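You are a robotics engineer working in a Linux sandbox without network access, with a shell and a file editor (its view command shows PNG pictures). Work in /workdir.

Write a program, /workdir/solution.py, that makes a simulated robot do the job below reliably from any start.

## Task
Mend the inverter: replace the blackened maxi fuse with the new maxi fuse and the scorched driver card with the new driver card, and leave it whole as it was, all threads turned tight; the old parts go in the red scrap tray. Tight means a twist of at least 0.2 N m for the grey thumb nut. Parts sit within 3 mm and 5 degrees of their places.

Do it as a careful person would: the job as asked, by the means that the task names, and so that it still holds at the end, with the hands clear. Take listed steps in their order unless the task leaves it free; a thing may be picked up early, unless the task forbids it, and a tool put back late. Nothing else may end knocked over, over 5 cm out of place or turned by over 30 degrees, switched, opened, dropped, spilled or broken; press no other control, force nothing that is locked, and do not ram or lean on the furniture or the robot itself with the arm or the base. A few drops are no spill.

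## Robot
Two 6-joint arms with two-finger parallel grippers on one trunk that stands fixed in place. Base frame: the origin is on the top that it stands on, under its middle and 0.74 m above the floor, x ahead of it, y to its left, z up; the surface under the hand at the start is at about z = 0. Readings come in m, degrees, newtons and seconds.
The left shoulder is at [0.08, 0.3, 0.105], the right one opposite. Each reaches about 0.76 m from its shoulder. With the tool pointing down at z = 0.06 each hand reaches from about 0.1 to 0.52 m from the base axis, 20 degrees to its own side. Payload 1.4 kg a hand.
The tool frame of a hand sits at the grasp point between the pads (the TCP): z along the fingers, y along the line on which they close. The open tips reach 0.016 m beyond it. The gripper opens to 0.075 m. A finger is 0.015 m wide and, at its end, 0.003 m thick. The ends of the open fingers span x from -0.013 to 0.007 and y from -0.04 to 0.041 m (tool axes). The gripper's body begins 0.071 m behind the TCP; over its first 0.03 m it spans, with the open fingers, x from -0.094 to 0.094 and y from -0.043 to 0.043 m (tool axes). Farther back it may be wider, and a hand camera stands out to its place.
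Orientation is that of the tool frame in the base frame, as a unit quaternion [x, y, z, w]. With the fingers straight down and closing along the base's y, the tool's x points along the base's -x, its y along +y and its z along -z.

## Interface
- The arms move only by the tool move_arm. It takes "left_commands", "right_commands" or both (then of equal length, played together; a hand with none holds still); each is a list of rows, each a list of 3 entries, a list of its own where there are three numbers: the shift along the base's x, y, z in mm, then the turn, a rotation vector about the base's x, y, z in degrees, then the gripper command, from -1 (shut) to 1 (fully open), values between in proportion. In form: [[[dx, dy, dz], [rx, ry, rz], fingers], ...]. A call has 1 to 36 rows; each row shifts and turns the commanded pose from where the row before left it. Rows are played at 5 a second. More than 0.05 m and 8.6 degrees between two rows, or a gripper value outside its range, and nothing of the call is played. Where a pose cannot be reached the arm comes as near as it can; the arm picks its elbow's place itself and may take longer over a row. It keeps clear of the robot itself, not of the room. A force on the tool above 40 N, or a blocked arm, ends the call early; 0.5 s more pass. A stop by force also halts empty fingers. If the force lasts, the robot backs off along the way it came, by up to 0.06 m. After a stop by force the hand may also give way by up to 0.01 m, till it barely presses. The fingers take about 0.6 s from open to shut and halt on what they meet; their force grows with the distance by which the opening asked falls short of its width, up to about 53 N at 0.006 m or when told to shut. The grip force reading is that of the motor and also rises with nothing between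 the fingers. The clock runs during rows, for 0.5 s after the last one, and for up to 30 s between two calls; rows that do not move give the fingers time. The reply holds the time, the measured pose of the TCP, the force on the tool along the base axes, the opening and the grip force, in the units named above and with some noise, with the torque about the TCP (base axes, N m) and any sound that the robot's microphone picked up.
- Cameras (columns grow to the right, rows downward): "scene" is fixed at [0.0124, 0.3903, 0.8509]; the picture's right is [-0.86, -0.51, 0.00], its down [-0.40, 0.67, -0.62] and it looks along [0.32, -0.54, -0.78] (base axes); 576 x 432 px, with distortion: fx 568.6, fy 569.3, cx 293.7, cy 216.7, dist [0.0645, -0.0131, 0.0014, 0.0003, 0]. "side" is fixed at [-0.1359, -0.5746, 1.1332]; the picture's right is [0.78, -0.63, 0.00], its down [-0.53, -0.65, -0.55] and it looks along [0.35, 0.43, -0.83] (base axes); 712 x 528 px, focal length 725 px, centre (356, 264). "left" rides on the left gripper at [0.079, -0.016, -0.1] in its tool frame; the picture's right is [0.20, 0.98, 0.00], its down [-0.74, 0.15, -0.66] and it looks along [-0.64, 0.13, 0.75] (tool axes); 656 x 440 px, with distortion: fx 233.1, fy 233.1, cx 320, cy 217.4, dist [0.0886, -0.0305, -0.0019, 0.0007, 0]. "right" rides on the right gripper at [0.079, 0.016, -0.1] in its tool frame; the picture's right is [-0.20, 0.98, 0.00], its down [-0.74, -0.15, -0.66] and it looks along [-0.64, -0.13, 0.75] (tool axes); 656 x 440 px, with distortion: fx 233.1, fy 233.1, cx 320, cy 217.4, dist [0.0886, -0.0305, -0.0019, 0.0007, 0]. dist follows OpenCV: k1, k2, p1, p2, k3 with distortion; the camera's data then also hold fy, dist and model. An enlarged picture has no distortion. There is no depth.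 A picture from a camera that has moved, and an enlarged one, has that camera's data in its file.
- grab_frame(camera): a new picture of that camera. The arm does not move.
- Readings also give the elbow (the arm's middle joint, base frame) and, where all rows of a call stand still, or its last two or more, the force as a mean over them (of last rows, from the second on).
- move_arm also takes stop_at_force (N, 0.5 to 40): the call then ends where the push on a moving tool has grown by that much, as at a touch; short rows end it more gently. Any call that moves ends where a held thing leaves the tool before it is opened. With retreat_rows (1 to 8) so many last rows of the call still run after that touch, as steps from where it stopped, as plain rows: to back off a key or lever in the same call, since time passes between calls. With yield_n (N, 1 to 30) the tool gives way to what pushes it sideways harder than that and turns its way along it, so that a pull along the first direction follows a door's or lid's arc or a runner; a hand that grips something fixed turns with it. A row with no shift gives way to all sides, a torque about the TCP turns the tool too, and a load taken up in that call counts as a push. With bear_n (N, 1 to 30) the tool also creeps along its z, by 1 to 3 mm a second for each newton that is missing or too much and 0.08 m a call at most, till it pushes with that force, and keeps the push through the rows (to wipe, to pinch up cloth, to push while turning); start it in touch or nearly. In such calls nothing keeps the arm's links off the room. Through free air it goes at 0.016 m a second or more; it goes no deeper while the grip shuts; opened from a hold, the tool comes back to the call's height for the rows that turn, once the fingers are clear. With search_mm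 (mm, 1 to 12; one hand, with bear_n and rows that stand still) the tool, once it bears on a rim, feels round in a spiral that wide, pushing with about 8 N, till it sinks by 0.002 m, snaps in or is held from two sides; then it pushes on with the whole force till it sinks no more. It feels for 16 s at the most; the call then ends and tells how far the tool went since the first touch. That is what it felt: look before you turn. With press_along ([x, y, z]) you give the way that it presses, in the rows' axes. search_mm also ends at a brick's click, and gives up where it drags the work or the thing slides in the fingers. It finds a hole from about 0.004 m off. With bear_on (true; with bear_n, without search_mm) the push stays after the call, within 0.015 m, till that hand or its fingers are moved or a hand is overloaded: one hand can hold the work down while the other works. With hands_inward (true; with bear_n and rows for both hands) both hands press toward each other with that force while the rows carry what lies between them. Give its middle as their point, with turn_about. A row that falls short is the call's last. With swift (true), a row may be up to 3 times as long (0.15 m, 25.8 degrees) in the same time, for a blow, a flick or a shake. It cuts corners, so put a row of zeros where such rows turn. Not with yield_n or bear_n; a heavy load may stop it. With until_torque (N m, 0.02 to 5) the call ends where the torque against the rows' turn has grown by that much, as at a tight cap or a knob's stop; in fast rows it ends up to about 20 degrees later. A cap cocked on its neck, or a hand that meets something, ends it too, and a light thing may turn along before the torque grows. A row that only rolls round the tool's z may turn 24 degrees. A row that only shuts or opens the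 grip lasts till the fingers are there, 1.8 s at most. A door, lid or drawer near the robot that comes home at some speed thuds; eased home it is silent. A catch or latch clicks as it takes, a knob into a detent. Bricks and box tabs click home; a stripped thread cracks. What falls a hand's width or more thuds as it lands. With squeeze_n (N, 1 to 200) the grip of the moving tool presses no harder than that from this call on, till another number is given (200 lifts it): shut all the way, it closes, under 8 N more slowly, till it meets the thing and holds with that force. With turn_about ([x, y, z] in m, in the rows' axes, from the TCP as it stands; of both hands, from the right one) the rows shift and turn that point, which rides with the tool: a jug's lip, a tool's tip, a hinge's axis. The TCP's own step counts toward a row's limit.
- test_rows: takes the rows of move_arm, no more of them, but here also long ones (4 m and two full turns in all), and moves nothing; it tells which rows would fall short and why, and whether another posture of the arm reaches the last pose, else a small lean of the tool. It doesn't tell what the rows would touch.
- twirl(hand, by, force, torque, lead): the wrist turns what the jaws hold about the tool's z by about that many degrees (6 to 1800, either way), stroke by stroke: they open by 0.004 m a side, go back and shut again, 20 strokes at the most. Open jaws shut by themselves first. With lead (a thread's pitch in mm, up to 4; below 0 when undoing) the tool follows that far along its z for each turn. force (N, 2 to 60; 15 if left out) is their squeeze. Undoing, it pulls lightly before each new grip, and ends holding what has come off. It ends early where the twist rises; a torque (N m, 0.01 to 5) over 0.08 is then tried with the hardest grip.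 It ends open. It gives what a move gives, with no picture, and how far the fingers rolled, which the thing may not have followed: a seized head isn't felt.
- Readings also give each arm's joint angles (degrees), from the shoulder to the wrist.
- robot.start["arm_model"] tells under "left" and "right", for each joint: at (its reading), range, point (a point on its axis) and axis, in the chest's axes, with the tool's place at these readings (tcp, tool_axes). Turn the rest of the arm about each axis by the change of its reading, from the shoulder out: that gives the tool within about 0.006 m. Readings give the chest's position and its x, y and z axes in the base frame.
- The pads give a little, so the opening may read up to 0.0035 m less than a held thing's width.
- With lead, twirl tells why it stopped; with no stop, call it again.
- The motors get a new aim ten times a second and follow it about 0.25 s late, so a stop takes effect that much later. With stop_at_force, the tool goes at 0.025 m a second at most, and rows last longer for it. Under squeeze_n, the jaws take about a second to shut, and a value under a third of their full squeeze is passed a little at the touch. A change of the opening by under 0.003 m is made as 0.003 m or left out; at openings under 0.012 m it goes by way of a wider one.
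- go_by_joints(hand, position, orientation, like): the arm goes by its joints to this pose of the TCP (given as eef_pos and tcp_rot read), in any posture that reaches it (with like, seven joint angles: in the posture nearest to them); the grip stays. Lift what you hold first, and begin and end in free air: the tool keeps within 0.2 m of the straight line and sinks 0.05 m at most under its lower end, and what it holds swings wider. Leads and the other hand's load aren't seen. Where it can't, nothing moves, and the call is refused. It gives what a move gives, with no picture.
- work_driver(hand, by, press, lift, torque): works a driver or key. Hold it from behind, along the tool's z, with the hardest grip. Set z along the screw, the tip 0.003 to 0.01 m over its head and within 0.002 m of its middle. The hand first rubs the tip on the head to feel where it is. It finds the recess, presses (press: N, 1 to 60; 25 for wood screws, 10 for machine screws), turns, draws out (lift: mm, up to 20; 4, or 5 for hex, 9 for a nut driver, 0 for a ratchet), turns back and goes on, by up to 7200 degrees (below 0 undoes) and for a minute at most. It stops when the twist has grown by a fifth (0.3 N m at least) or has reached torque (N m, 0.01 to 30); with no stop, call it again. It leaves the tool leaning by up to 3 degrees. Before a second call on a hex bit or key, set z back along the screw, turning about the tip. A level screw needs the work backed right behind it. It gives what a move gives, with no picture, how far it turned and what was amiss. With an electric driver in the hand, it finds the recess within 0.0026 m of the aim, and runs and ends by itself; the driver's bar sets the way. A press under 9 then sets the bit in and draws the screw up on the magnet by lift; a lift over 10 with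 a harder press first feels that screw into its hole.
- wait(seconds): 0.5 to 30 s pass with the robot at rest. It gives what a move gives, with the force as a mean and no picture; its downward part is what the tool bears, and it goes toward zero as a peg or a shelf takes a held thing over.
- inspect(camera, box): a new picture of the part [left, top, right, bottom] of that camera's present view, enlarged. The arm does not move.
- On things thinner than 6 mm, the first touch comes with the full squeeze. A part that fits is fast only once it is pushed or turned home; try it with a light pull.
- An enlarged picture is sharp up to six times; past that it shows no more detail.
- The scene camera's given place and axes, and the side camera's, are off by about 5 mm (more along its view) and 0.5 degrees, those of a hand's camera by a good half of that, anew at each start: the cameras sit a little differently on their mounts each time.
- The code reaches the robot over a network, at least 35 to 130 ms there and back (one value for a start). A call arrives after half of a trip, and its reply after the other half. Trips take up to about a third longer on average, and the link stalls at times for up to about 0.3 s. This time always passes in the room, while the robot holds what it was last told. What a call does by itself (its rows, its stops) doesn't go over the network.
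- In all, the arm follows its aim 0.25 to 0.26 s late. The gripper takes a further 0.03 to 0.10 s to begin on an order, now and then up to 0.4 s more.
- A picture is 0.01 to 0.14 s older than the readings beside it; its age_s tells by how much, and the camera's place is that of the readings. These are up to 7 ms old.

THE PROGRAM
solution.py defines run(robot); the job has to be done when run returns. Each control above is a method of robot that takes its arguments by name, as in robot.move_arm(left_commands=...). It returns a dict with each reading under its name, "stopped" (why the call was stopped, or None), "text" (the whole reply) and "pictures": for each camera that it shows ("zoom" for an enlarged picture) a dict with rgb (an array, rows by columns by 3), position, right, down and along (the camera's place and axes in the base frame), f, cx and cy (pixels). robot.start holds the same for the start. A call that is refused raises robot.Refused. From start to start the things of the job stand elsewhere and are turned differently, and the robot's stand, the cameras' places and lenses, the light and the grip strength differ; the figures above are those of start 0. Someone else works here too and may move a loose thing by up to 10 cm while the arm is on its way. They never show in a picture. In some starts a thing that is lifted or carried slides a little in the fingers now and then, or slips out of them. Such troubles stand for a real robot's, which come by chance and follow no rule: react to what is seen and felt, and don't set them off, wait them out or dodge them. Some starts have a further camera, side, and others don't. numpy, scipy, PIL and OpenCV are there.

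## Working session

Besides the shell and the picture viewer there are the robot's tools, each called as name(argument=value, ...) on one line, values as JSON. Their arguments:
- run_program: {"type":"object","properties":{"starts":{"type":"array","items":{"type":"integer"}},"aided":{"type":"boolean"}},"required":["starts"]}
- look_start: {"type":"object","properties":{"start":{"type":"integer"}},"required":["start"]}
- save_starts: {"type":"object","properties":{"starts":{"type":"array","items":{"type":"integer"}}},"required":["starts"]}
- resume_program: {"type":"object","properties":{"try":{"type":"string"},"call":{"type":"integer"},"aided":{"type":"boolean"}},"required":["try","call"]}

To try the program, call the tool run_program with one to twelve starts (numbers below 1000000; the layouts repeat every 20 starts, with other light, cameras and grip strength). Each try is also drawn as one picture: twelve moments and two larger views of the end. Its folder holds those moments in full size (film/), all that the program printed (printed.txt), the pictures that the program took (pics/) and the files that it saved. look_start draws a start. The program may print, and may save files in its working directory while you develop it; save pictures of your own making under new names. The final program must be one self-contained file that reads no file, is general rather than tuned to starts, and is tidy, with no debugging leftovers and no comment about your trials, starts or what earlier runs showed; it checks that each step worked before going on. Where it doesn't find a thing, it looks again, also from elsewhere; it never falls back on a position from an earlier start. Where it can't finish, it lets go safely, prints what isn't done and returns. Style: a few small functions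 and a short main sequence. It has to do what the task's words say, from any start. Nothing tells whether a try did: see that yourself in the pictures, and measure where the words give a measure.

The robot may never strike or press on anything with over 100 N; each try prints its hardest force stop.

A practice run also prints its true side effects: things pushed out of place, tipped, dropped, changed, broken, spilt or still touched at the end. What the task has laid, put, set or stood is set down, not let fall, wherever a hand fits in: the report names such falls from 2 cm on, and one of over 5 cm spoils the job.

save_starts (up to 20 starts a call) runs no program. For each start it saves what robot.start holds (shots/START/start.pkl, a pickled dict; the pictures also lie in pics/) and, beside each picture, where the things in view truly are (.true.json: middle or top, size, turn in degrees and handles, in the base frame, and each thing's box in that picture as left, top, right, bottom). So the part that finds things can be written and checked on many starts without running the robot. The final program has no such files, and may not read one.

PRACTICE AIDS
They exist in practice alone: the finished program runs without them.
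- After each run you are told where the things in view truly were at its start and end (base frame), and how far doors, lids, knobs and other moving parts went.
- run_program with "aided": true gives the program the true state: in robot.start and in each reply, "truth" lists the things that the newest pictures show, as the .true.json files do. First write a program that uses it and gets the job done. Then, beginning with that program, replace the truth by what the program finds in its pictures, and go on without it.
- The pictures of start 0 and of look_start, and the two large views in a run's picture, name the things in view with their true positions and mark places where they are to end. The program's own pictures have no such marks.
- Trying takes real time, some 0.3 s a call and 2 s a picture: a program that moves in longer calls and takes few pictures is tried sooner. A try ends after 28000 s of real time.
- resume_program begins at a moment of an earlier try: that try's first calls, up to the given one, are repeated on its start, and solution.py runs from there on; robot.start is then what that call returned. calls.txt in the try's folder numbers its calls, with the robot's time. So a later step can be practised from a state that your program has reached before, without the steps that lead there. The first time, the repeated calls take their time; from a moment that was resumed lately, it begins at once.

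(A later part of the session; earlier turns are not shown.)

```bash
cd /workdir && cat dev/core.py
```

```text
import cv2
import numpy as np
from scipy.optimize import least_squares
from scipy.spatial.transform import Rotation

# ---------------------------------------------------------------- geometry (mm, degrees)

X, Y, Z = np.eye(3)


def turn(vector):
    return cv2.Rodrigues(np.radians(np.array(vector, float)))[0]


def angles(rotation):
    return np.degrees(Rotation.from_matrix(rotation).as_rotvec())


def pose(place=(0, 0, 0), rotation=np.eye(3)):
    result = np.eye(4)
    result[:3, :3], result[:3, 3] = rotation, place
    return result


def twist(six):
    return pose(six[:3], turn(six[3:]))


def untwist(frame):
    return np.r_[frame[:3, 3], angles(frame[:3, :3])]


def inv(frame):
    return pose(-frame[:3, :3].T @ frame[:3, 3], frame[:3, :3].T)


def apply(frame, points):
    return np.asarray(points, float) @ frame[:3, :3].T + frame[:3, 3]


def shifted(frame, by):
    return pose(frame[:3, 3] + by, frame[:3, :3])


def tool(place, yaw=0, pitch=0):
    """Fingers down with the camera behind them, leaned forward by pitch, then headed along yaw."""
    return pose(place, turn(Z * yaw) @ turn(Y * (180 - pitch)))


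def heading(vector):
    return np.degrees(np.arctan2(vector[1], vector[0]))


def wrap(angle, period=360):
    return (angle + period / 2) % period - period / 2


norm = np.linalg.norm

# ---------------------------------------------------------------- the arm's kinematics

LOW = np.array([-148, -88, 2, -88, 2, -118.])
HIGH = np.array([173, 118, 175, 88, 178, 118.])
UPPER_ARM, FOREARM, WRIST, TOOL = 264., np.array([245., 0, 60]), 74., np.array([44, 0, 166.4])
DEAD_BAND = np.array([.42, .7, .6, .42, .6, .55])
PLAY = np.array([.17, .04, .03, .06, .1, .14])
STIFFNESS = np.radians([80, 80, 80, 10, 10, 10])
SAFE = 138
APEX = np.array([7., 0, 13])


def forward(side, q):
    """Tool pose in the frame of the arm's foot; side is 1 for the right arm and -1 for the left."""
    rotation = turn(Z * side * q[0])
    place = rotation @ (20 * X)
    for pitch, link in ((q[1], UPPER_ARM * Z), (q[2] - 90, FOREARM), (q[3], WRIST * X)):
        rotation = rotation @ turn(Y * pitch)
        place = place + rotation @ link
    rotation = rotation @ turn(Z * side * (90 - q[4])) @ turn(X * side * q[5]) @ turn(Y * 90)
    return pose(place + rotation @ TOOL, rotation)


def inverse(side, frame):
    """Joint angles for a tool pose; beyond the arm's length the elbow is put outside its range."""
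    wrist = apply(frame, -TOOL)
    yaw = heading(wrist)
    local = turn(-Z * yaw) @ frame[:3, :3]
    pitch = np.degrees(np.arctan2(-local[2, 2], local[0, 2]))
    bend = np.degrees(np.arcsin(np.clip(local[1, 2], -1, 1)))
    joint = np.array([norm(wrist[:2]) - 20, 0, wrist[2]]) - turn(Y * pitch) @ (WRIST * X)
    cosine = (UPPER_ARM ** 2 + joint @ joint - FOREARM @ FOREARM) / (2 * UPPER_ARM * norm(joint))
    shoulder = np.degrees(np.arctan2(joint[0], joint[2]) - np.arccos(np.clip(cosine, -1, 1)))
    fore = joint - turn(Y * shoulder) @ (UPPER_ARM * Z)
    slope = np.degrees(np.arctan2(FOREARM[2], FOREARM[0]) - np.arctan2(fore[2], fore[0]))
    rest = (turn(Y * pitch) @ turn(Z * bend)).T @ local
    elbow = slope - shoulder + 90 - 1000 * max(0, abs(cosine) - 1)
    return np.array([side * yaw, shoulder, elbow, wrap(pitch - slope), 90 - side * bend, side * heading(rest[1:, 1])])


def margin(q):
    return min((q - LOW).min(), (HIGH - q).min())

# ---------------------------------------------------------------- pictures


class Picture:
    def __init__(self, data):
        self.rgb = data['rgb'].astype(np.float32)
        self.size = np.array(self.rgb.shape[1::-1])
        self.focal = np.array([data['f'], data.get('fy', data['f'])])
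        self.centre = np.array([data['cx'], data['cy']])
        self.dist = np.array(data.get('dist', np.zeros(5)), float)
        axes = Rotation.from_matrix(np.array([data['right'], data['down'], data['along']]).T)
        self.frame = pose(1000 * np.array(data['position']), axes.as_matrix())

    def pixels(self, local):
        depth = np.maximum(local[..., 2], 1e-3)
        x, y = np.clip(local[..., 0] / depth, -3, 3), np.clip(local[..., 1] / depth, -3, 3)
        k1, k2, p1, p2 = self.dist[:4]
        r = np.minimum(x * x + y * y, 3)
        k = 1 + k1 * r + k2 * r * r
        return np.stack([x * k + 2 * p1 * x * y + p2 * (r + 2 * x * x),
                         y * k + 2 * p2 * x * y + p1 * (r + 2 * y * y)], -1) * self.focal + self.centre

    def project(self, points):
        return self.pixels(apply(inv(self.frame), points))

    def inside(self, pixels, border=3):
        return ((pixels > border) & (pixels < self.size - 1 - border)).all(-1)

    def rays(self, pixels):
        flat = (np.reshape(pixels, (-1, 1, 2)).astype(float) - self.centre) / self.focal
        flat = cv2.undistortPoints(flat, np.eye(3), self.dist)[:, 0]
        return np.c_[flat, np.ones(len(flat))]

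    def on_level(self, pixels, height):
        rays = self.rays(pixels) @ self.frame[:3, :3].T
        return self.frame[:3, 3] + rays * ((height - self.frame[2, 3]) / rays[:, 2])[:, None]


def sample(image, pixels):
    pixels = pixels.astype(np.float32)
    return cv2.remap(image, pixels[..., 0], pixels[..., 1], cv2.INTER_LINEAR)


def blur(image, sigma):
    return cv2.GaussianBlur(image, (0, 0), sigma)

# ---------------------------------------------------------------- fitting wire models to pictures


def line(start, end, step=2., trim=0.):
    """Points along a line, each with the line's direction."""
    start, end = np.array(start, float), np.array(end, float)
    length = norm(end - start)
    count = max(1, int((length - 2 * trim) / step))
    along = trim + (np.arange(count) + .5) * (length - 2 * trim) / count
    return np.c_[start + along[:, None] * (end - start) / length, np.tile((end - start) / length, (count, 1))]


def rectangle(x0, x1, y0, y1, z, step=2., trim=0.):
    corners = [(x0, y0, z), (x1, y0, z), (x1, y1, z), (x0, y1, z)]
    return np.vstack([line(corners[k - 1], corners[k], step, trim) for k in range(4)])


def circle(centre, radius, count=24):
    angle = np.arange(count) * 2 * np.pi / count
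    return np.c_[centre + radius * np.c_[np.cos(angle), np.sin(angle), 0 * angle],
                 -np.sin(angle), np.cos(angle), 0 * angle]


def outline(picture, view, wires):
    """Where the wires fall in the picture, their normals there, and which are in view."""
    local = apply(view, wires[:, :3])
    pixels = picture.pixels(local)
    along = picture.pixels(local + .3 * wires[:, 3:6] @ view[:3, :3].T) - pixels
    along /= norm(along, axis=1, keepdims=True) + 1e-9
    seen = picture.inside(pixels) & (local[:, 2] > 20) & (norm(local[:, :2], axis=1) < 1.7 * local[:, 2])
    return pixels, along[:, ::-1] * [-1, 1], seen


def peaks(profile, offsets, least):
    """Offset of each row's best peak, nearer ones preferred, and whether it is strong enough."""
    rows = np.arange(len(profile))
    best = np.argmax(profile * (1 - .4 * abs(offsets) / offsets[-1]), 1)
    inner = np.clip(best, 2, len(offsets) - 3)
    before, peak, after = profile[rows, inner - 2], profile[rows, inner], profile[rows, inner + 2]
    fine = np.clip((before - after) / np.minimum(before - 2 * peak + after, -1e-6), -2, 2)
    return offsets[inner] + fine * (offsets[1] - offsets[0]), (best == inner) & (peak > least) & (before * after > 0)


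def fit(picture, start, spread, match, reaches, noise=.5):
    """Refine a model's pose in the camera frame. spread is the covariance of a twist in the model's axes.

    match(view, reach) gives model points, the pixels that they were found at, and the normals there.
    Returns the twist, its covariance and the number of points that agree.
    """
    prior, change = np.linalg.inv(spread), np.zeros(6)
    for reach in reaches:
        points, found, normals = match(start @ twist(change), reach)
        scale = max(reach / 5, noise)

        def misses(six):
            return ((picture.pixels(apply(start @ twist(six), points)) - found) * normals).sum(1)

        for _ in range(4):
            miss = misses(change)
            slopes = np.stack([(misses(change + 1e-3 * unit) - miss) / 1e-3 for unit in np.eye(6)], 1)
            weights = 1 / (scale * (1 + (miss / scale) ** 2)) ** 2
            information = slopes.T @ (slopes * weights[:, None]) + prior
            change = change - np.linalg.solve(information, slopes.T @ (weights * miss) + prior @ change)
    return change, np.linalg.inv(information), int((abs(miss) < 1.5 * scale).sum())


BOARD_LINES = np.vstack(
    [rectangle(*sides, 8, 4, 6) for sides in ((-110, 210, -380, 380), (-80, 56, 142, 348), (86, 190, 167, 323),
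                                             (-20, 84, -287, -143), (-79, -45, -273, -137))]
    + [circle((118, y, 8), 15) for y in (-84, -28, 28, 84)])


def painted_lines(picture):
    """How much each pixel looks like a light line on the blue board."""
    smooth = blur(picture.rgb, .6)
    width = 2 * int(picture.focal[0] / 75) + 1
    ground = cv2.morphologyEx(smooth, cv2.MORPH_OPEN, np.ones((width, width), np.uint8))
    red, green, blue = ground.transpose(2, 0, 1) + 1
    board = (red < .93 * green) & (red > .5 * green) & (blue > .98 * green) & (blue < 1.35 * green) & (green > 45)
    return (smooth[..., 0] - red + 1) / (green + 20) * cv2.dilate(board.astype(np.uint8), None)


def match_board(picture, lines, origin):
    wires = BOARD_LINES.copy()
    wires[:, :3], wires[:, 3:] = apply(origin, wires[:, :3]), wires[:, 3:] @ origin[:3, :3].T
    border = (abs(BOARD_LINES[:, 0] - 50) == 160) | (abs(BOARD_LINES[:, 1]) == 380)

    def match(view, reach):
        pixels, normals, seen = outline(picture, view, wires)
        aside = picture.pixels(apply(view, wires[:, :3] + np.cross(wires[:, 3:], origin[:3, 2]))) - pixels
        if reach < 4:
            seen &= abs((aside * normals).sum(1)) > np.where(border, .75, .35)
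        offsets = np.arange(-reach, reach + .1, .5)
        offset, strong = peaks(sample(lines, pixels[:, None] + normals[:, None] * offsets[:, None]), offsets, .07)
        return wires[seen & strong, :3], (pixels + normals * offset[:, None])[seen & strong], normals[seen & strong]
    return match


def likely_turns(picture, lines, span):
    """Turns of the camera that lay the board's lines best on those in the picture."""
    nearness = np.exp(-cv2.distanceTransform((lines < .12).astype(np.uint8), cv2.DIST_L2, 3) ** 2 / 18)
    view = inv(picture.frame)
    local = apply(view, BOARD_LINES[outline(picture, view, BOARD_LINES)[2], :3][::3])
    steps = np.arange(-span, span + .1)
    turns = Rotation.from_rotvec(np.stack(np.meshgrid(steps, steps, steps[::2]), -1).reshape(-1, 3), degrees=True)
    score = sample(nearness, picture.pixels(local @ turns.as_matrix())).sum(1)
    return [pose(rotation=turns[k].as_matrix()) for k in np.argsort(-score)[:6]]

# ---------------------------------------------------------------- a hand


class Failed(Exception):
    """A step that did not work."""


class Hand:
    """One arm, moved by true poses in the inverter's frame.

    The motors' readings are mapped to true poses by a Kalman filter that each picture of the board updates. Its
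    state is the joints' offsets, a twist at the foot, a twist at the tool, and a local twist that fades with travel.
    """
    SPREAD = np.r_[[2.5] * 6, 10, 10, 5, 1, 1, 1.5, 3, 3, 4, .5, .5, .5, 1.2, 1.2, 1.2, .25, .25, .25]

    def __init__(self, robot, name):
        self.robot, self.name, self.side = robot, name, 1 if name == 'right' else -1
        self.foot = pose((60, -300 * self.side, 105))
        self.placed = self.foot
        self.errors, self.doubt = np.zeros(24), np.diag(self.SPREAD ** 2)
        self.sag, self.slack, self.grip, self.q = np.zeros(6), np.zeros(6), 1., None
        self.read(robot.start)
        self.command = self.q
        self.lens = Picture(robot.start['pictures'][name])
        self.mount = inv(self.foot @ forward(self.side, self.q)) @ self.lens.frame

    def read(self, reply):
        self.reply = reply
        reading = pose(1000 * np.array(reply[self.name + '_eef_pos']),
                       Rotation.from_quat(reply[self.name + '_tcp_rot']).as_matrix())
        before, self.q = self.q, inverse(self.side, inv(self.foot) @ reading)
        self.width = 1000 * reply[self.name + '_width']
        self.force = np.array(reply[self.name + '_wrist_force'])
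        self.torque = np.array(reply[self.name + '_ft_torque'])
        if before is not None:
            self.slack = np.clip(self.slack + self.q - before, -PLAY, PLAY)
            keep = np.r_[np.ones(18), np.full(6, np.exp(-norm(self.q - before) / 120))]
            self.errors = self.errors * keep
            self.doubt = self.doubt * np.outer(keep, keep) + np.diag((1 - keep ** 2) * self.SPREAD ** 2)

    def true(self, q=None, errors=None):
        q, errors = self.q if q is None else q, self.errors if errors is None else errors
        arm = forward(self.side, q - np.clip(self.slack + q - self.q, -PLAY, PLAY) + errors[:6])
        return self.placed @ twist(errors[6:12]) @ arm @ twist(errors[12:18] + errors[18:])

    def joints(self, frame):
        """Motor angles for a true pose, before the gears' play."""
        arm = inv(self.placed @ twist(self.errors[6:12])) @ frame @ inv(twist(self.errors[12:18] + self.errors[18:]))
        return inverse(self.side, arm) - self.errors[:6]

    @property
    def place(self):
        return self.true()[:3, 3]

    # ---- moving

    def commands(self, path):
        """Commands that draw the joints along a path, each leading by the joint's play and dead band."""
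        lead, slack = np.clip(self.command - self.q - self.sag, -DEAD_BAND, DEAD_BAND), self.slack
        result, last = [], self.q - self.slack
        for q in path:
            lead = np.clip(lead + 15 * (q - last), -DEAD_BAND, DEAD_BAND)
            slack = np.clip(slack + 3 * (q - last), -PLAY, PLAY)
            result.append(q + slack + lead + self.sag)
            last = q
        return result

    def play(self, commands, rest=2, first=0, **options):
        """Send joint commands as rows of the tool's pose; returns why the arm stopped early, if it did."""
        still = [[0, 0, 0], [0, 0, 0], self.grip]
        rows, before, scale = [still] * first, forward(self.side, self.command), 3 if options.get('swift') else 1
        for self.command in np.clip(np.reshape(commands, (-1, 6)), LOW + .5, HIGH - .5):
            after = forward(self.side, self.command)
            shift, rotation = after[:3, 3] - before[:3, 3], angles(after[:3, :3] @ before[:3, :3].T)
            parts = int(max(norm(shift) / 48, norm(rotation) / 8.4) / scale) + 1
            rows += [[(shift / parts).tolist(), (rotation / parts).tolist(), self.grip]] * parts
            before = after
        rows += [still] * rest
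        for begin in range(0, len(rows), 36):
            self.read(self.robot.move_arm(**{self.name + '_commands': rows[begin:begin + 36]}, **options))
            if self.reply['stopped'] or 'out of reach' in self.reply['text']:
                self.command = self.q
                return self.reply['stopped'] or 'out of reach'

    def strain(self, q, force):
        """How far the command has to lie beyond the joint angles q for the tool to push with a force."""
        here = self.true(q)[:3, 3]
        levers = np.array([self.true(q + .5 * unit)[:3, 3] - here for unit in np.eye(6)]) / np.radians(.5) / 1000
        return levers @ force / STIFFNESS

    def follow(self, path, force=None, **options):
        commands = self.commands(path)
        if force is not None:
            commands = [command + self.strain(q, force) for command, q in zip(commands, path)]
        return self.play(commands, **options)

    def bearing(self, place):
        return heading(place - self.placed[:3, 3])

    def eased(self, frame):
        """A tool pose leaned outward as little as the wrist's range asks for."""
        across = turn(Z * self.bearing(frame[:3, 3])) @ Y
        for _ in range(12):
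            q = self.joints(frame)
            excess = 8 if q[2] < LOW[2] else min(q[3] - HIGH[3] + 2.5, 16) / 2
            if excess < .1:
                break
            frame = pose(frame[:3, 3], turn(-across * excess) @ frame[:3, :3])
        return frame

    def room(self, frame):
        return margin(self.joints(frame))

    def swing(self, frame, step=7.):
        """Travel through free air, joint by joint but without sinking on the way."""
        frame, start, height = self.eased(frame), self.q - self.slack, self.place[2]
        goal = np.clip(self.joints(frame), LOW + 2, HIGH - 2)
        count = int(max(abs(goal - start)[:5].max(), abs(goal - start)[5] / 2, norm(frame[:3, 3] - self.place) / 5) / step) + 1
        path = []
        for part in np.arange(1, count + 1) / count:
            between = self.true(start + part * (goal - start))
            between[2, 3] = max(between[2, 3], height + part * (frame[2, 3] - height))
            path.append(self.joints(self.eased(between)))
        return self.follow(path[:-1] + [goal], swift=True)

    def glide(self, frame, step=10., **options):
        """Move in a straight line, by about step mm a row."""
        start = self.true()
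        shift, rotation = frame[:3, 3] - start[:3, 3], angles(frame[:3, :3] @ start[:3, :3].T)
        count = int(max(norm(shift), 2 * norm(rotation)) / step) + 1
        frames = [pose(start[:3, 3] + part * shift, turn(part * rotation) @ start[:3, :3])
                  for part in np.arange(1, count + 1) / count]
        return self.follow([self.joints(self.eased(frame)) for frame in frames], **options)

    def rise(self, height, step=15.):
        if self.place[2] < height - 5:
            self.glide(shifted(self.true(), Z * (height - self.place[2])), step, rest=0)

    def travel(self, frame, height=SAFE):
        """Go up, over and down to a pose."""
        self.rise(height)
        self.swing(shifted(frame, Z * max(0, height - frame[2, 3])))
        if frame[2, 3] < height:
            self.glide(frame, 15)

    def span(self, place):
        """The least and the greatest heading that the upright tool can take at a place."""
        headings = self.bearing(place) + np.arange(-130, 131, 2)
        headings = [yaw for yaw in headings if abs(self.joints(tool(place, yaw))[5]) < HIGH[5] - 6]
        return headings[0], headings[-1]

    def circling(self, frame, by, rise=0., step=22.):
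        """A joint path that turns a tool pose about the upright through it."""
        count = int(abs(by) / step) + 1
        return [self.joints(self.eased(pose(frame[:3, 3] + Z * rise * part, turn(Z * by * part) @ frame[:3, :3])))
                for part in np.arange(1, count + 1) / count]

    def nudge(self, shift):
        """Shift the tool a little by those of the three big joints that matter."""
        links = self.q - self.slack
        slopes = np.stack([self.true(self.q + unit)[:3, 3] - self.true(self.q - unit)[:3, 3] for unit in np.eye(6)[:3]], 1) / 2
        change = np.linalg.solve(slopes, shift)
        change[abs(change) * norm(slopes, axis=0) < .25] = 0
        return self.follow([links + np.r_[change, 0, 0, 0]])

    def settle(self, frame, within=.6, square=.7):
        frame = self.eased(frame)
        for _ in range(8):
            lag = self.command - self.q
            self.sag = np.clip(self.sag, lag - DEAD_BAND, lag + DEAD_BAND)
            if norm(angles(frame[:3, :3] @ self.true()[:3, :3].T)) > square:
                self.glide(frame)
            elif norm(frame[:3, 3] - self.place) > within:
                self.nudge(frame[:3, 3] - self.place)
            else:
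                return True
        return False

    def opening(self, width):
        """Set the opening that the next rows ask for."""
        self.grip = float(np.clip(width / 37.5 - 1, -1, 1))

    def jaws(self, width):
        self.opening(width)
        self.play([], rest=1)

    # ---- seeing

    def picture(self, box=None):
        reply = self.robot.grab_frame(camera=self.name) if box is None else self.robot.inspect(camera=self.name, box=box)
        picture = Picture(next(iter(reply['pictures'].values())))
        picture.frame = self.true() @ self.mount
        return picture

    def zoom(self, point, radius):
        """An enlarged picture of what lies within radius of a point."""
        self.lens.frame = self.true() @ self.mount
        half = np.clip(radius * self.lens.focal[0] / apply(inv(self.lens.frame), point)[2], 36, 215)
        half = half * self.lens.size / self.lens.size[1]
        middle = np.clip(self.lens.project(point), half, self.lens.size - half)
        return self.picture([int(value) for value in np.r_[middle - half, middle + half]])

    def learn(self, change, covariance, slopes):
        """Take in a tool twist that a picture gave."""
        spread = slopes @ self.doubt @ slopes.T
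        gain = self.doubt @ slopes.T @ np.linalg.inv(spread)
        wanted = self.true() @ twist(change)
        for _ in range(3):
            self.errors = self.errors + gain @ untwist(inv(self.true()) @ wanted)
        self.doubt = self.doubt - gain @ (spread - covariance) @ gain.T

    def slopes(self):
        back = inv(self.true())
        return np.stack([untwist(back @ self.true(errors=self.errors + .01 * unit)) for unit in np.eye(24)], 1) / .01

    def locate(self):
        """Find the hand's true pose from the board's lines; returns the picture."""
        picture, slopes = self.picture(), self.slopes()
        lines, spread = painted_lines(picture), slopes @ self.doubt @ slopes.T
        starts = [np.eye(4)] + (likely_turns(picture, lines, 8) if spread[3:, 3:].trace() > 2 else [])
        fits = []
        for start in starts:
            frame = picture.frame @ start @ inv(self.mount)
            change, covariance, count = fit(picture, inv(self.mount), spread, match_board(picture, lines, inv(frame)),
                                            (8, 5, 3, 2))
            fits.append((count, frame @ inv(twist(change)), covariance))
        self.count, frame, covariance = max(fits, key=lambda entry: entry[0])
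        self.surprise = untwist(inv(self.true()) @ frame)
        if self.count > 60:
            self.learn(self.surprise, covariance, slopes)
        picture.frame = self.true() @ self.mount
        return picture

    def fingertips(self):
        """Rays from the camera to the two fingertips."""
        picture = self.picture([232, 140, 408, 258])
        bright, found = blur(picture.rgb, .8).max(2), []
        for side in (-1, 1):
            x, y = picture.pixels(apply(inv(self.mount), [5, side * (self.width / 2 + 1), 16])).astype(int)
            left, top = max(x - 45, 0), max(y - 45, 0)
            patch = bright[top:y + 45, left:x + 45]
            dark = patch < .6 * np.percentile(patch, 4) + .4 * min(np.percentile(patch[:15], 20), 2.5 * np.percentile(patch, 4))
            dark = cv2.morphologyEx(dark.astype(np.uint8), cv2.MORPH_OPEN, cv2.getStructuringElement(cv2.MORPH_ELLIPSE, (5, 5)))
            _, labels, stats, _ = cv2.connectedComponentsWithStats(dark)
            rows, columns = np.nonzero(labels == 1 + stats[1:, 4].argmax())
            widths = np.bincount(rows)
            share = np.clip(150 - np.cumsum(widths) + widths, 0, widths) / np.maximum(widths, 1)
            found.append([np.average(columns, weights=share[rows]) + left, np.average(rows, weights=share[rows]) + top])
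        return picture.rays(np.array(found))[:, :2]

    def calibrate(self):
        """Find where the camera sits on the hand, from its view of the fingertips over the bare board."""
        views = []
        for width in (75, 50, 25):
            self.jaws(width)
            views.append((self.width, self.fingertips()))

        def mount(five):
            return pose(self.mount[:3, 3] + five[:3], turn([five[3], 0, five[4]]) @ self.mount[:3, :3])

        def misses(five):
            tips = np.array([apply(inv(mount(five)), APEX + np.outer([-1, 1], Y) * (width / 2 + 1.57)) for width, _ in views])
            return np.r_[140 * (tips[..., :2] / tips[..., 2:] - [rays for _, rays in views]).ravel(), .03 * five[3:]]

        result = least_squares(misses, np.zeros(5))
        self.cal = np.r_[result.x, abs(result.fun).max()]
        if abs(result.fun).max() > .4:
            return False
        self.mount = mount(result.x)
        return True

# ---------------------------------------------------------------- keeping clear


class Box:
    """An upright box that the hands keep clear of."""

    def __init__(self, middle, half, top, yaw=0):
        self.frame, self.half = pose((*middle[:2], top / 2), turn(Z * yaw)), np.array([*half, top / 2])

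    def distance(self, points):
        beyond = abs(apply(inv(self.frame), points)) - self.half
        return norm(np.maximum(beyond, 0), axis=-1) + np.minimum(beyond.max(-1), 0)


def hand_shape(width):
    """Points on the fingers, the body and the camera, in the tool's frame."""
    points = [(82 + x, y, -108 + z) for x in (-18, 18) for y in (-30, 30) for z in (-18, 18)]
    for z in np.r_[16:-90:-8, -110, -140, -170, -200]:
        back = np.interp(-z, [-16, 20, 45, 65, 90, 110], [6, 35, 58, 100, 100, 80])
        thick = np.interp(-z, [-16, 20, 45, 65, 85, 110], [3, 10, 22, 32, 45, 10])
        points += [(x, side * (width / 2 + y), z) for x in np.linspace(-back, 7, 2 + int(back / 12))
                   for y in (0, thick) for side in (-1, 1)]
    return np.array(points)


def clearance(frame, width, boxes):
    points = apply(frame, hand_shape(width))
    return min(box.distance(points).min() for box in boxes)
```

```bash
cd /workdir && cat dev/dbg.py && cat dev/job1.py && cat dev/e10.py && cat dev/dl.py mk.sh mont.py
```

```text
# ---- development only
import pickle, time
np.set_printoptions(precision=2, suppress=True, linewidth=200)
LOG = []
HANDS = {}
class Spy:
    def __init__(s, robot):
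        s._r = robot; s.start = robot.start; s.Refused = robot.Refused; s.n = 0; s.tag = ''; s.last = robot.start
    def __getattr__(s, name):
        def call(**kw):
            r = getattr(s._r, name)(**kw); s.n += 1
            if 'time' in r: s.last = r
            e = {k: v for k, v in r.items() if k != 'pictures'}
            e['pics'] = {c: dict(p, rgb=cv2.imencode('.png', p['rgb'])[1].tobytes()) for c, p in r.get('pictures', {}).items()}
            e.update(real=time.time(), call=name, kw=kw, n=s.n, tag=s.tag, hands={k: dict(true=h.true(), mount=h.mount, q=h.q, width=h.width, errors=h.errors, command=h.command, sag=h.sag) for k, h in HANDS.items()})
            LOG.append(e)
            return r
        return call
def extra(r):
    return [l for l in r['text'].split('\n') if not l.startswith(('time', 'left_', 'right_', 'chest')) and 'allow a turn' not in l]
def show(h, note='', target=None):
    T = h.true(); s = f'{h.robot.n} {note} {h.name[0]} p{T[:3,3]} z{np.degrees(T[:2,2])}'
    if target is not None: s += f' e{(T[:3,3]-target[:3,3])} {angles(T[:3,:3]@target[:3,:3].T)}'
    print(s, 'F', h.force, 'T', h.torque, 'w %.1f' % h.width, h.reply[h.name+'_finger_force'], (h.reply['stopped'] or '')[:90], [l for l in extra(h.reply) if not l.startswith('stop')] or '')
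def thing(robot, name):
    return [t for t in robot.last['truth'] if t['name'] == name]
def hstate(): return {k: {a: b for a, b in h.__dict__.items() if a not in ('robot', 'lens', 'reply')} for k, h in HANDS.items()}
MARKS = {}; JOB = {}
def mark(robot, label=''):
    MARKS[robot.n] = pickle.dumps((hstate(), JOB)); print('mark', robot.n, label)
def dump(robot):
    MARKS[robot.n] = pickle.dumps((hstate(), JOB))
    pickle.dump(LOG, open('log.pkl', 'wb')); pickle.dump(MARKS, open('marks.pkl', 'wb'))
def resume(robot, run, n):
    import glob
    robot = Spy(robot); robot.n = n
    hs, job = pickle.loads(pickle.load(open(glob.glob(f'/workdir/runs/{run}*')[0] + '/marks.pkl', 'rb'))[n]); JOB.update(job)
    for k in hs:
        h = HANDS[k] = Hand.__new__(Hand); h.__dict__.update(hs[k]); h.robot = robot
        h.lens = Picture(robot._r.grab_frame(camera=k)['pictures'][k]); robot.n += 1; h.read(robot.start)
    return robot, HANDS['left'], HANDS['right']
def setup(robot):
    robot = Spy(robot)
    c = np.array(thing(robot, 'inverter chassis')[0]['centre']) * 1000 - [0, 6, 0]
    world = pose((round(c[0] / 25) * 25, round(c[1] / 25) * 25, 0))
    for n in ('left', 'right'):
        h = HANDS[n] = Hand(robot, n); h.placed = inv(world) @ h.foot
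    return robot, HANDS['left'], HANDS['right']
def look(h, note='fix'):
    p = h.locate(); print(h.robot.n, note, h.name[0], h.count, h.surprise); return p
def truth(robot, name, start=False):
    h = HANDS['left']
    return [np.round(apply(h.placed @ inv(h.foot), 1000 * np.array(t.get('centre', t.get('top'))))).tolist() + [t['yaw'], t.get('tilt')] for t in (thing(robot, name) or [t for t in robot.start['truth'] if t['name'] == name])]
import builtins
TRACE = open('trace.txt', 'w', buffering=1) if __name__ != 'offline' else None
def print(*a, **k): builtins.print(*a, file=TRACE, **k)
def say(*a): builtins.print(*a); print(*a)

STUDS = np.array([(-51, 86, 0), (51, 86, 0), (-51, -86, 0), (51, -86, 0)], float)
FIXED = [Box((0, 5), (62, 104), 97), Box((0, 0), (8, 43), 104), Box((-62, -167), (10, 21), 24), Box((-62, -243), (8, 28), 24),
         Box((177, -167), (10, 21), 24), Box((177, -243), (8, 28), 24), Box((138, 245), (40, 50), 22)]
RESERVED = [Box((-12, 245), (62, 97), 1), Box((138, 245), (46, 72), 1)]

def parking(hand, stud, loose):
    spots = np.array([(x, y, 8) for x in range(-95, 181, 10) for y in range(-365, 366, 10)], float)
    reach = norm(spots[:, :2] - hand.placed[:2, 3], axis=1)
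    free = np.all([box.distance(spots) > 28 for box in FIXED + RESERVED] + [box.distance(spots) > 42 for box in loose], 0)
    cost = norm(spots - stud, axis=1) + 4 * np.maximum(abs(reach - 310) - 90, 0)
    for spot in spots[free][np.argsort(cost[free])]:
        frame = tool(spot + Z * 20, hand.bearing(spot))
        if clearance(frame, 46, FIXED + loose) > 10 and hand.room(frame) > 3:
            return spot
    raise Failed('no place')

def unscrew(h, stud):
    place = stud + Z * 100
    first, last = h.span(place)
    h.opening(44); h.travel(tool(stud + Z * SAFE, h.bearing(stud))); look(h)
    h.swing(tool(stud + Z * 122, first)); look(h); h.settle(tool(stud + Z * 122, first), 1.5, 1.5)
    h.glide(tool(place, first), 6); h.settle(tool(place, first), 1.2, 1.5); show(h, 'down')
    aim = place
    for k in range(16):
        height = h.place[2]
        path = h.circling(tool(place, first), last - first, .6)
        commands = h.commands(path)
        h.opening(22); h.play(commands + [commands[-1] + h.strain(path[-1], Z * 7)], first=1, rest=1, swift=True)
        print(k, h.place - place, h.force, '%.1f' % h.width, h.reply[h.name + '_finger_force'], h.reply['time'], h.reply['stopped'] or '', end=' ')
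        if h.place[2] > height + 5: break
        place = place + Z * .6; aim = aim + Z * .6
        h.opening(44); h.follow(h.circling(tool(aim, last), first - last), first=1, rest=1, swift=True); print(h.place - place)
        aim = aim - .7 * (h.place - place)
    h.rise(SAFE)

def put_nut(h, spot):
    f = tool(spot + Z * 50, h.bearing(spot)); h.travel(f); look(h); h.settle(f, 2, 1.5)
    h.glide(tool(spot + Z * 16, h.bearing(spot)), 5); show(h, 'set'); h.jaws(44); h.rise(SAFE)

def home(h):
    h.travel(h.placed @ inv(h.foot) @ tool((150, -500 * h.side, 150), -65 * h.side, 10))

def handle_grip(h, frames):
    """Heading and pitch that reach all these places."""
    best = max(((min(8, *(h.room(tool(p, yaw, pitch)) for p in frames)) - .1 * abs(pitch - 10), yaw, pitch) for yaw in (-90, 90) for pitch in range(0, 41, 5)))
    print('grip', best)
    return best[1:]

def lift_off(h, top, lift, spot, drop, thick):
    yaw, pitch = handle_grip(h, [top, top + Z * lift, spot + Z * (top[2] + lift), spot + Z * (top[2] - drop)])
    f = tool(top, yaw, pitch)
    h.opening(thick + 20); h.travel(shifted(f, Z * 30)); look(h); h.settle(shifted(f, Z * 30), 1); h.zoom(top, 110); h.glide(f, 6); look(h); h.settle(f, 1); h.zoom(top, 50)
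    h.jaws(0); show(h, 'gripped'); h.glide(shifted(f, Z * lift), 5); show(h, 'lifted', shifted(f, Z * lift)); h.settle(shifted(f, Z * lift), 2, 1.5); print(h.sag); look(h)
    g = tool(spot + Z * (top[2] + lift), yaw, pitch); h.glide(g, 20); g = tool(spot + Z * (top[2] - drop + 15), yaw, pitch); h.glide(g); look(h); h.settle(g, 2, 1.5)
    h.glide(shifted(g, -Z * 19), 4); show(h, 'set', g); h.jaws(thick + 20); h.rise(SAFE); look(h)

def views(h, point, radius, poses, tag):
    for p, yaw, pitch in poses:
        h.swing(tool(p, yaw, pitch)); look(h); h.robot.tag = tag
        for q in point: h.zoom(np.array(q, float), radius)
        h.robot.tag = ''
def pull(h, name, top, thick):
    robot = h.robot; f = tool(top + Z * 3, -90, 10)
    h.opening(thick + 14); h.travel(shifted(f, Z * 30), 115); look(h); h.settle(shifted(f, Z * 30), 1); h.glide(f, 5); look(h); h.settle(f); h.jaws(0); show(h, 'grip', f)
    q = h.q.copy(); c = h.command.copy(); f = h.true()
    for F in range(4, 33, 3):
        h.play([c + h.strain(q, Z * F)]); show(h, 'pull %d' % F, f); print(truth(robot, name), truth(robot, 'inverter chassis'))
        if h.place[2] > f[2, 3] + 8: break
    up = shifted(f, Z * 18); h.glide(up); h.settle(up); look(h); robot.tag = 'held'; h.zoom(top, 45); robot.tag = ''; mark(robot, name)
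    for d in ((0, 0), (1, 0), (2, 0), (-1.5, 0), (0, 1.5), (0, -3)):
        a = shifted(f, np.r_[d, 15]); h.glide(a); h.settle(a, .4); show(h, 'above', f)
        h.glide(shifted(f, np.r_[d, 4]), 2); show(h, 'down %s' % (d,), f); print(truth(robot, name))
    h.glide(up); h.settle(shifted(f, Z * 15), .4); h.glide(shifted(f, Z * 4), 2); q = h.q.copy(); c = h.command.copy()
    for F in range(2, 27, 4):
        h.play([c + h.strain(q, -Z * F)]); show(h, 'push %d' % F, f); print(truth(robot, name))
    h.play([c]); h.play([c + h.strain(q, Z * k) for k in (10, 20, 25)]); h.rise(115); show(h, 'out')
def run(robot):
    robot, L, R = resume(robot, '013_start19', 280); W = L.placed @ inv(L.foot)
    try:
        for name, top, thick, y in (('blackened maxi fuse', (-23.5, 30, 54), 9, 0), ('scorched driver card', (-21.5, -24, 61), 12, 30)):
            pull(L, name, np.array(top), thick)
            f = tool((45 + y, -172, 50), -90, 10); L.travel(f); L.jaws(30); L.rise(SAFE)
        mark(robot, 'empty'); L.jaws(75)
        views(L, [(-22, 30, 33), (-22, -24, 33)], 30, [((20, 0, 110), 0, 0), ((-30, 0, 100), 0, 30), ((-20, -30, 110), -90, 0), ((0, -30, 120), -130, 0)], 'in')
    finally: dump(robot)
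import pickle, numpy as np, cv2, glob, sys
sys.path.insert(0,'/workdir/dev')
def load(run):
    d=glob.glob(f'/workdir/runs/{run:03d}_*')[0]
    L=pickle.load(open(d+'/log.pkl','rb'))
    for e in L:
        for p in e.get('pics',{}).values():
            if isinstance(p.get('rgb'),bytes): p['rgb']=cv2.imdecode(np.frombuffer(p['rgb'],np.uint8),1)
    return L
def proj(p,X):
    R=np.array([p['right'],p['down'],p['along']]); U,_,V=np.linalg.svd(R); R=U@V
    c=(X-p['position'])@R.T; x=c[...,0]/c[...,2]; y=c[...,1]/c[...,2]
    if 'dist' in p:
        k1,k2,p1,p2,k3=p['dist']; r=x*x+y*y; k=1+k1*r+k2*r*r
        x,y=x*k+2*p1*x*y+p2*(r+2*x*x),y*k+p1*(r+2*y*y)+2*p2*x*y
    return np.stack([p['f']*x+p['cx'],p.get('fy',p['f'])*y+p['cy']],-1)
def save(name,rgb): cv2.imwrite(name,np.ascontiguousarray(rgb[...,::-1]))
def loadd(d):
    d=sorted(glob.glob(f'/workdir/runs/{d}*'),key=len)[0]
    L=pickle.load(open(d+'/log.pkl','rb'))
    for e in L:
        for p in e.get('pics',{}).values():
            p['rgb']=cv2.imdecode(np.frombuffer(p['rgb'],np.uint8),1)
    return L
np.set_printoptions(precision=2, suppress=True, linewidth=200)
#!/bin/bash
# usage: mk.sh files... -> solution.py
cd /workdir; : > solution.py
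for f in "$@"; do sed '/^if __name__==/,$d' $f >> solution.py; done
import sys
from PIL import Image, ImageDraw
def mont(files,out,cols=3,w=None):
    ims=[Image.open(f).convert('RGB') for f in files]
    if w: ims=[im.resize((w,int(im.height*w/im.width)),Image.LANCZOS) for im in ims]
    W=max(i.width for i in ims);H=max(i.height for i in ims)
    rows=(len(ims)+cols-1)//cols
    M=Image.new('RGB',(W*cols,H*rows))
    d=ImageDraw.Draw(M)
    for k,im in enumerate(ims):
        M.paste(im,(W*(k%cols),H*(k//cols)))
        d.text((W*(k%cols)+3,H*(k//cols)+3),files[k].split('/')[-1],fill=(255,255,0))
    M.save(out)
if __name__=='__main__':
    cols=int(sys.argv[1]); w=int(sys.argv[2]) or None
    mont(sys.argv[3:],'/tmp/m.png',cols,w)
```

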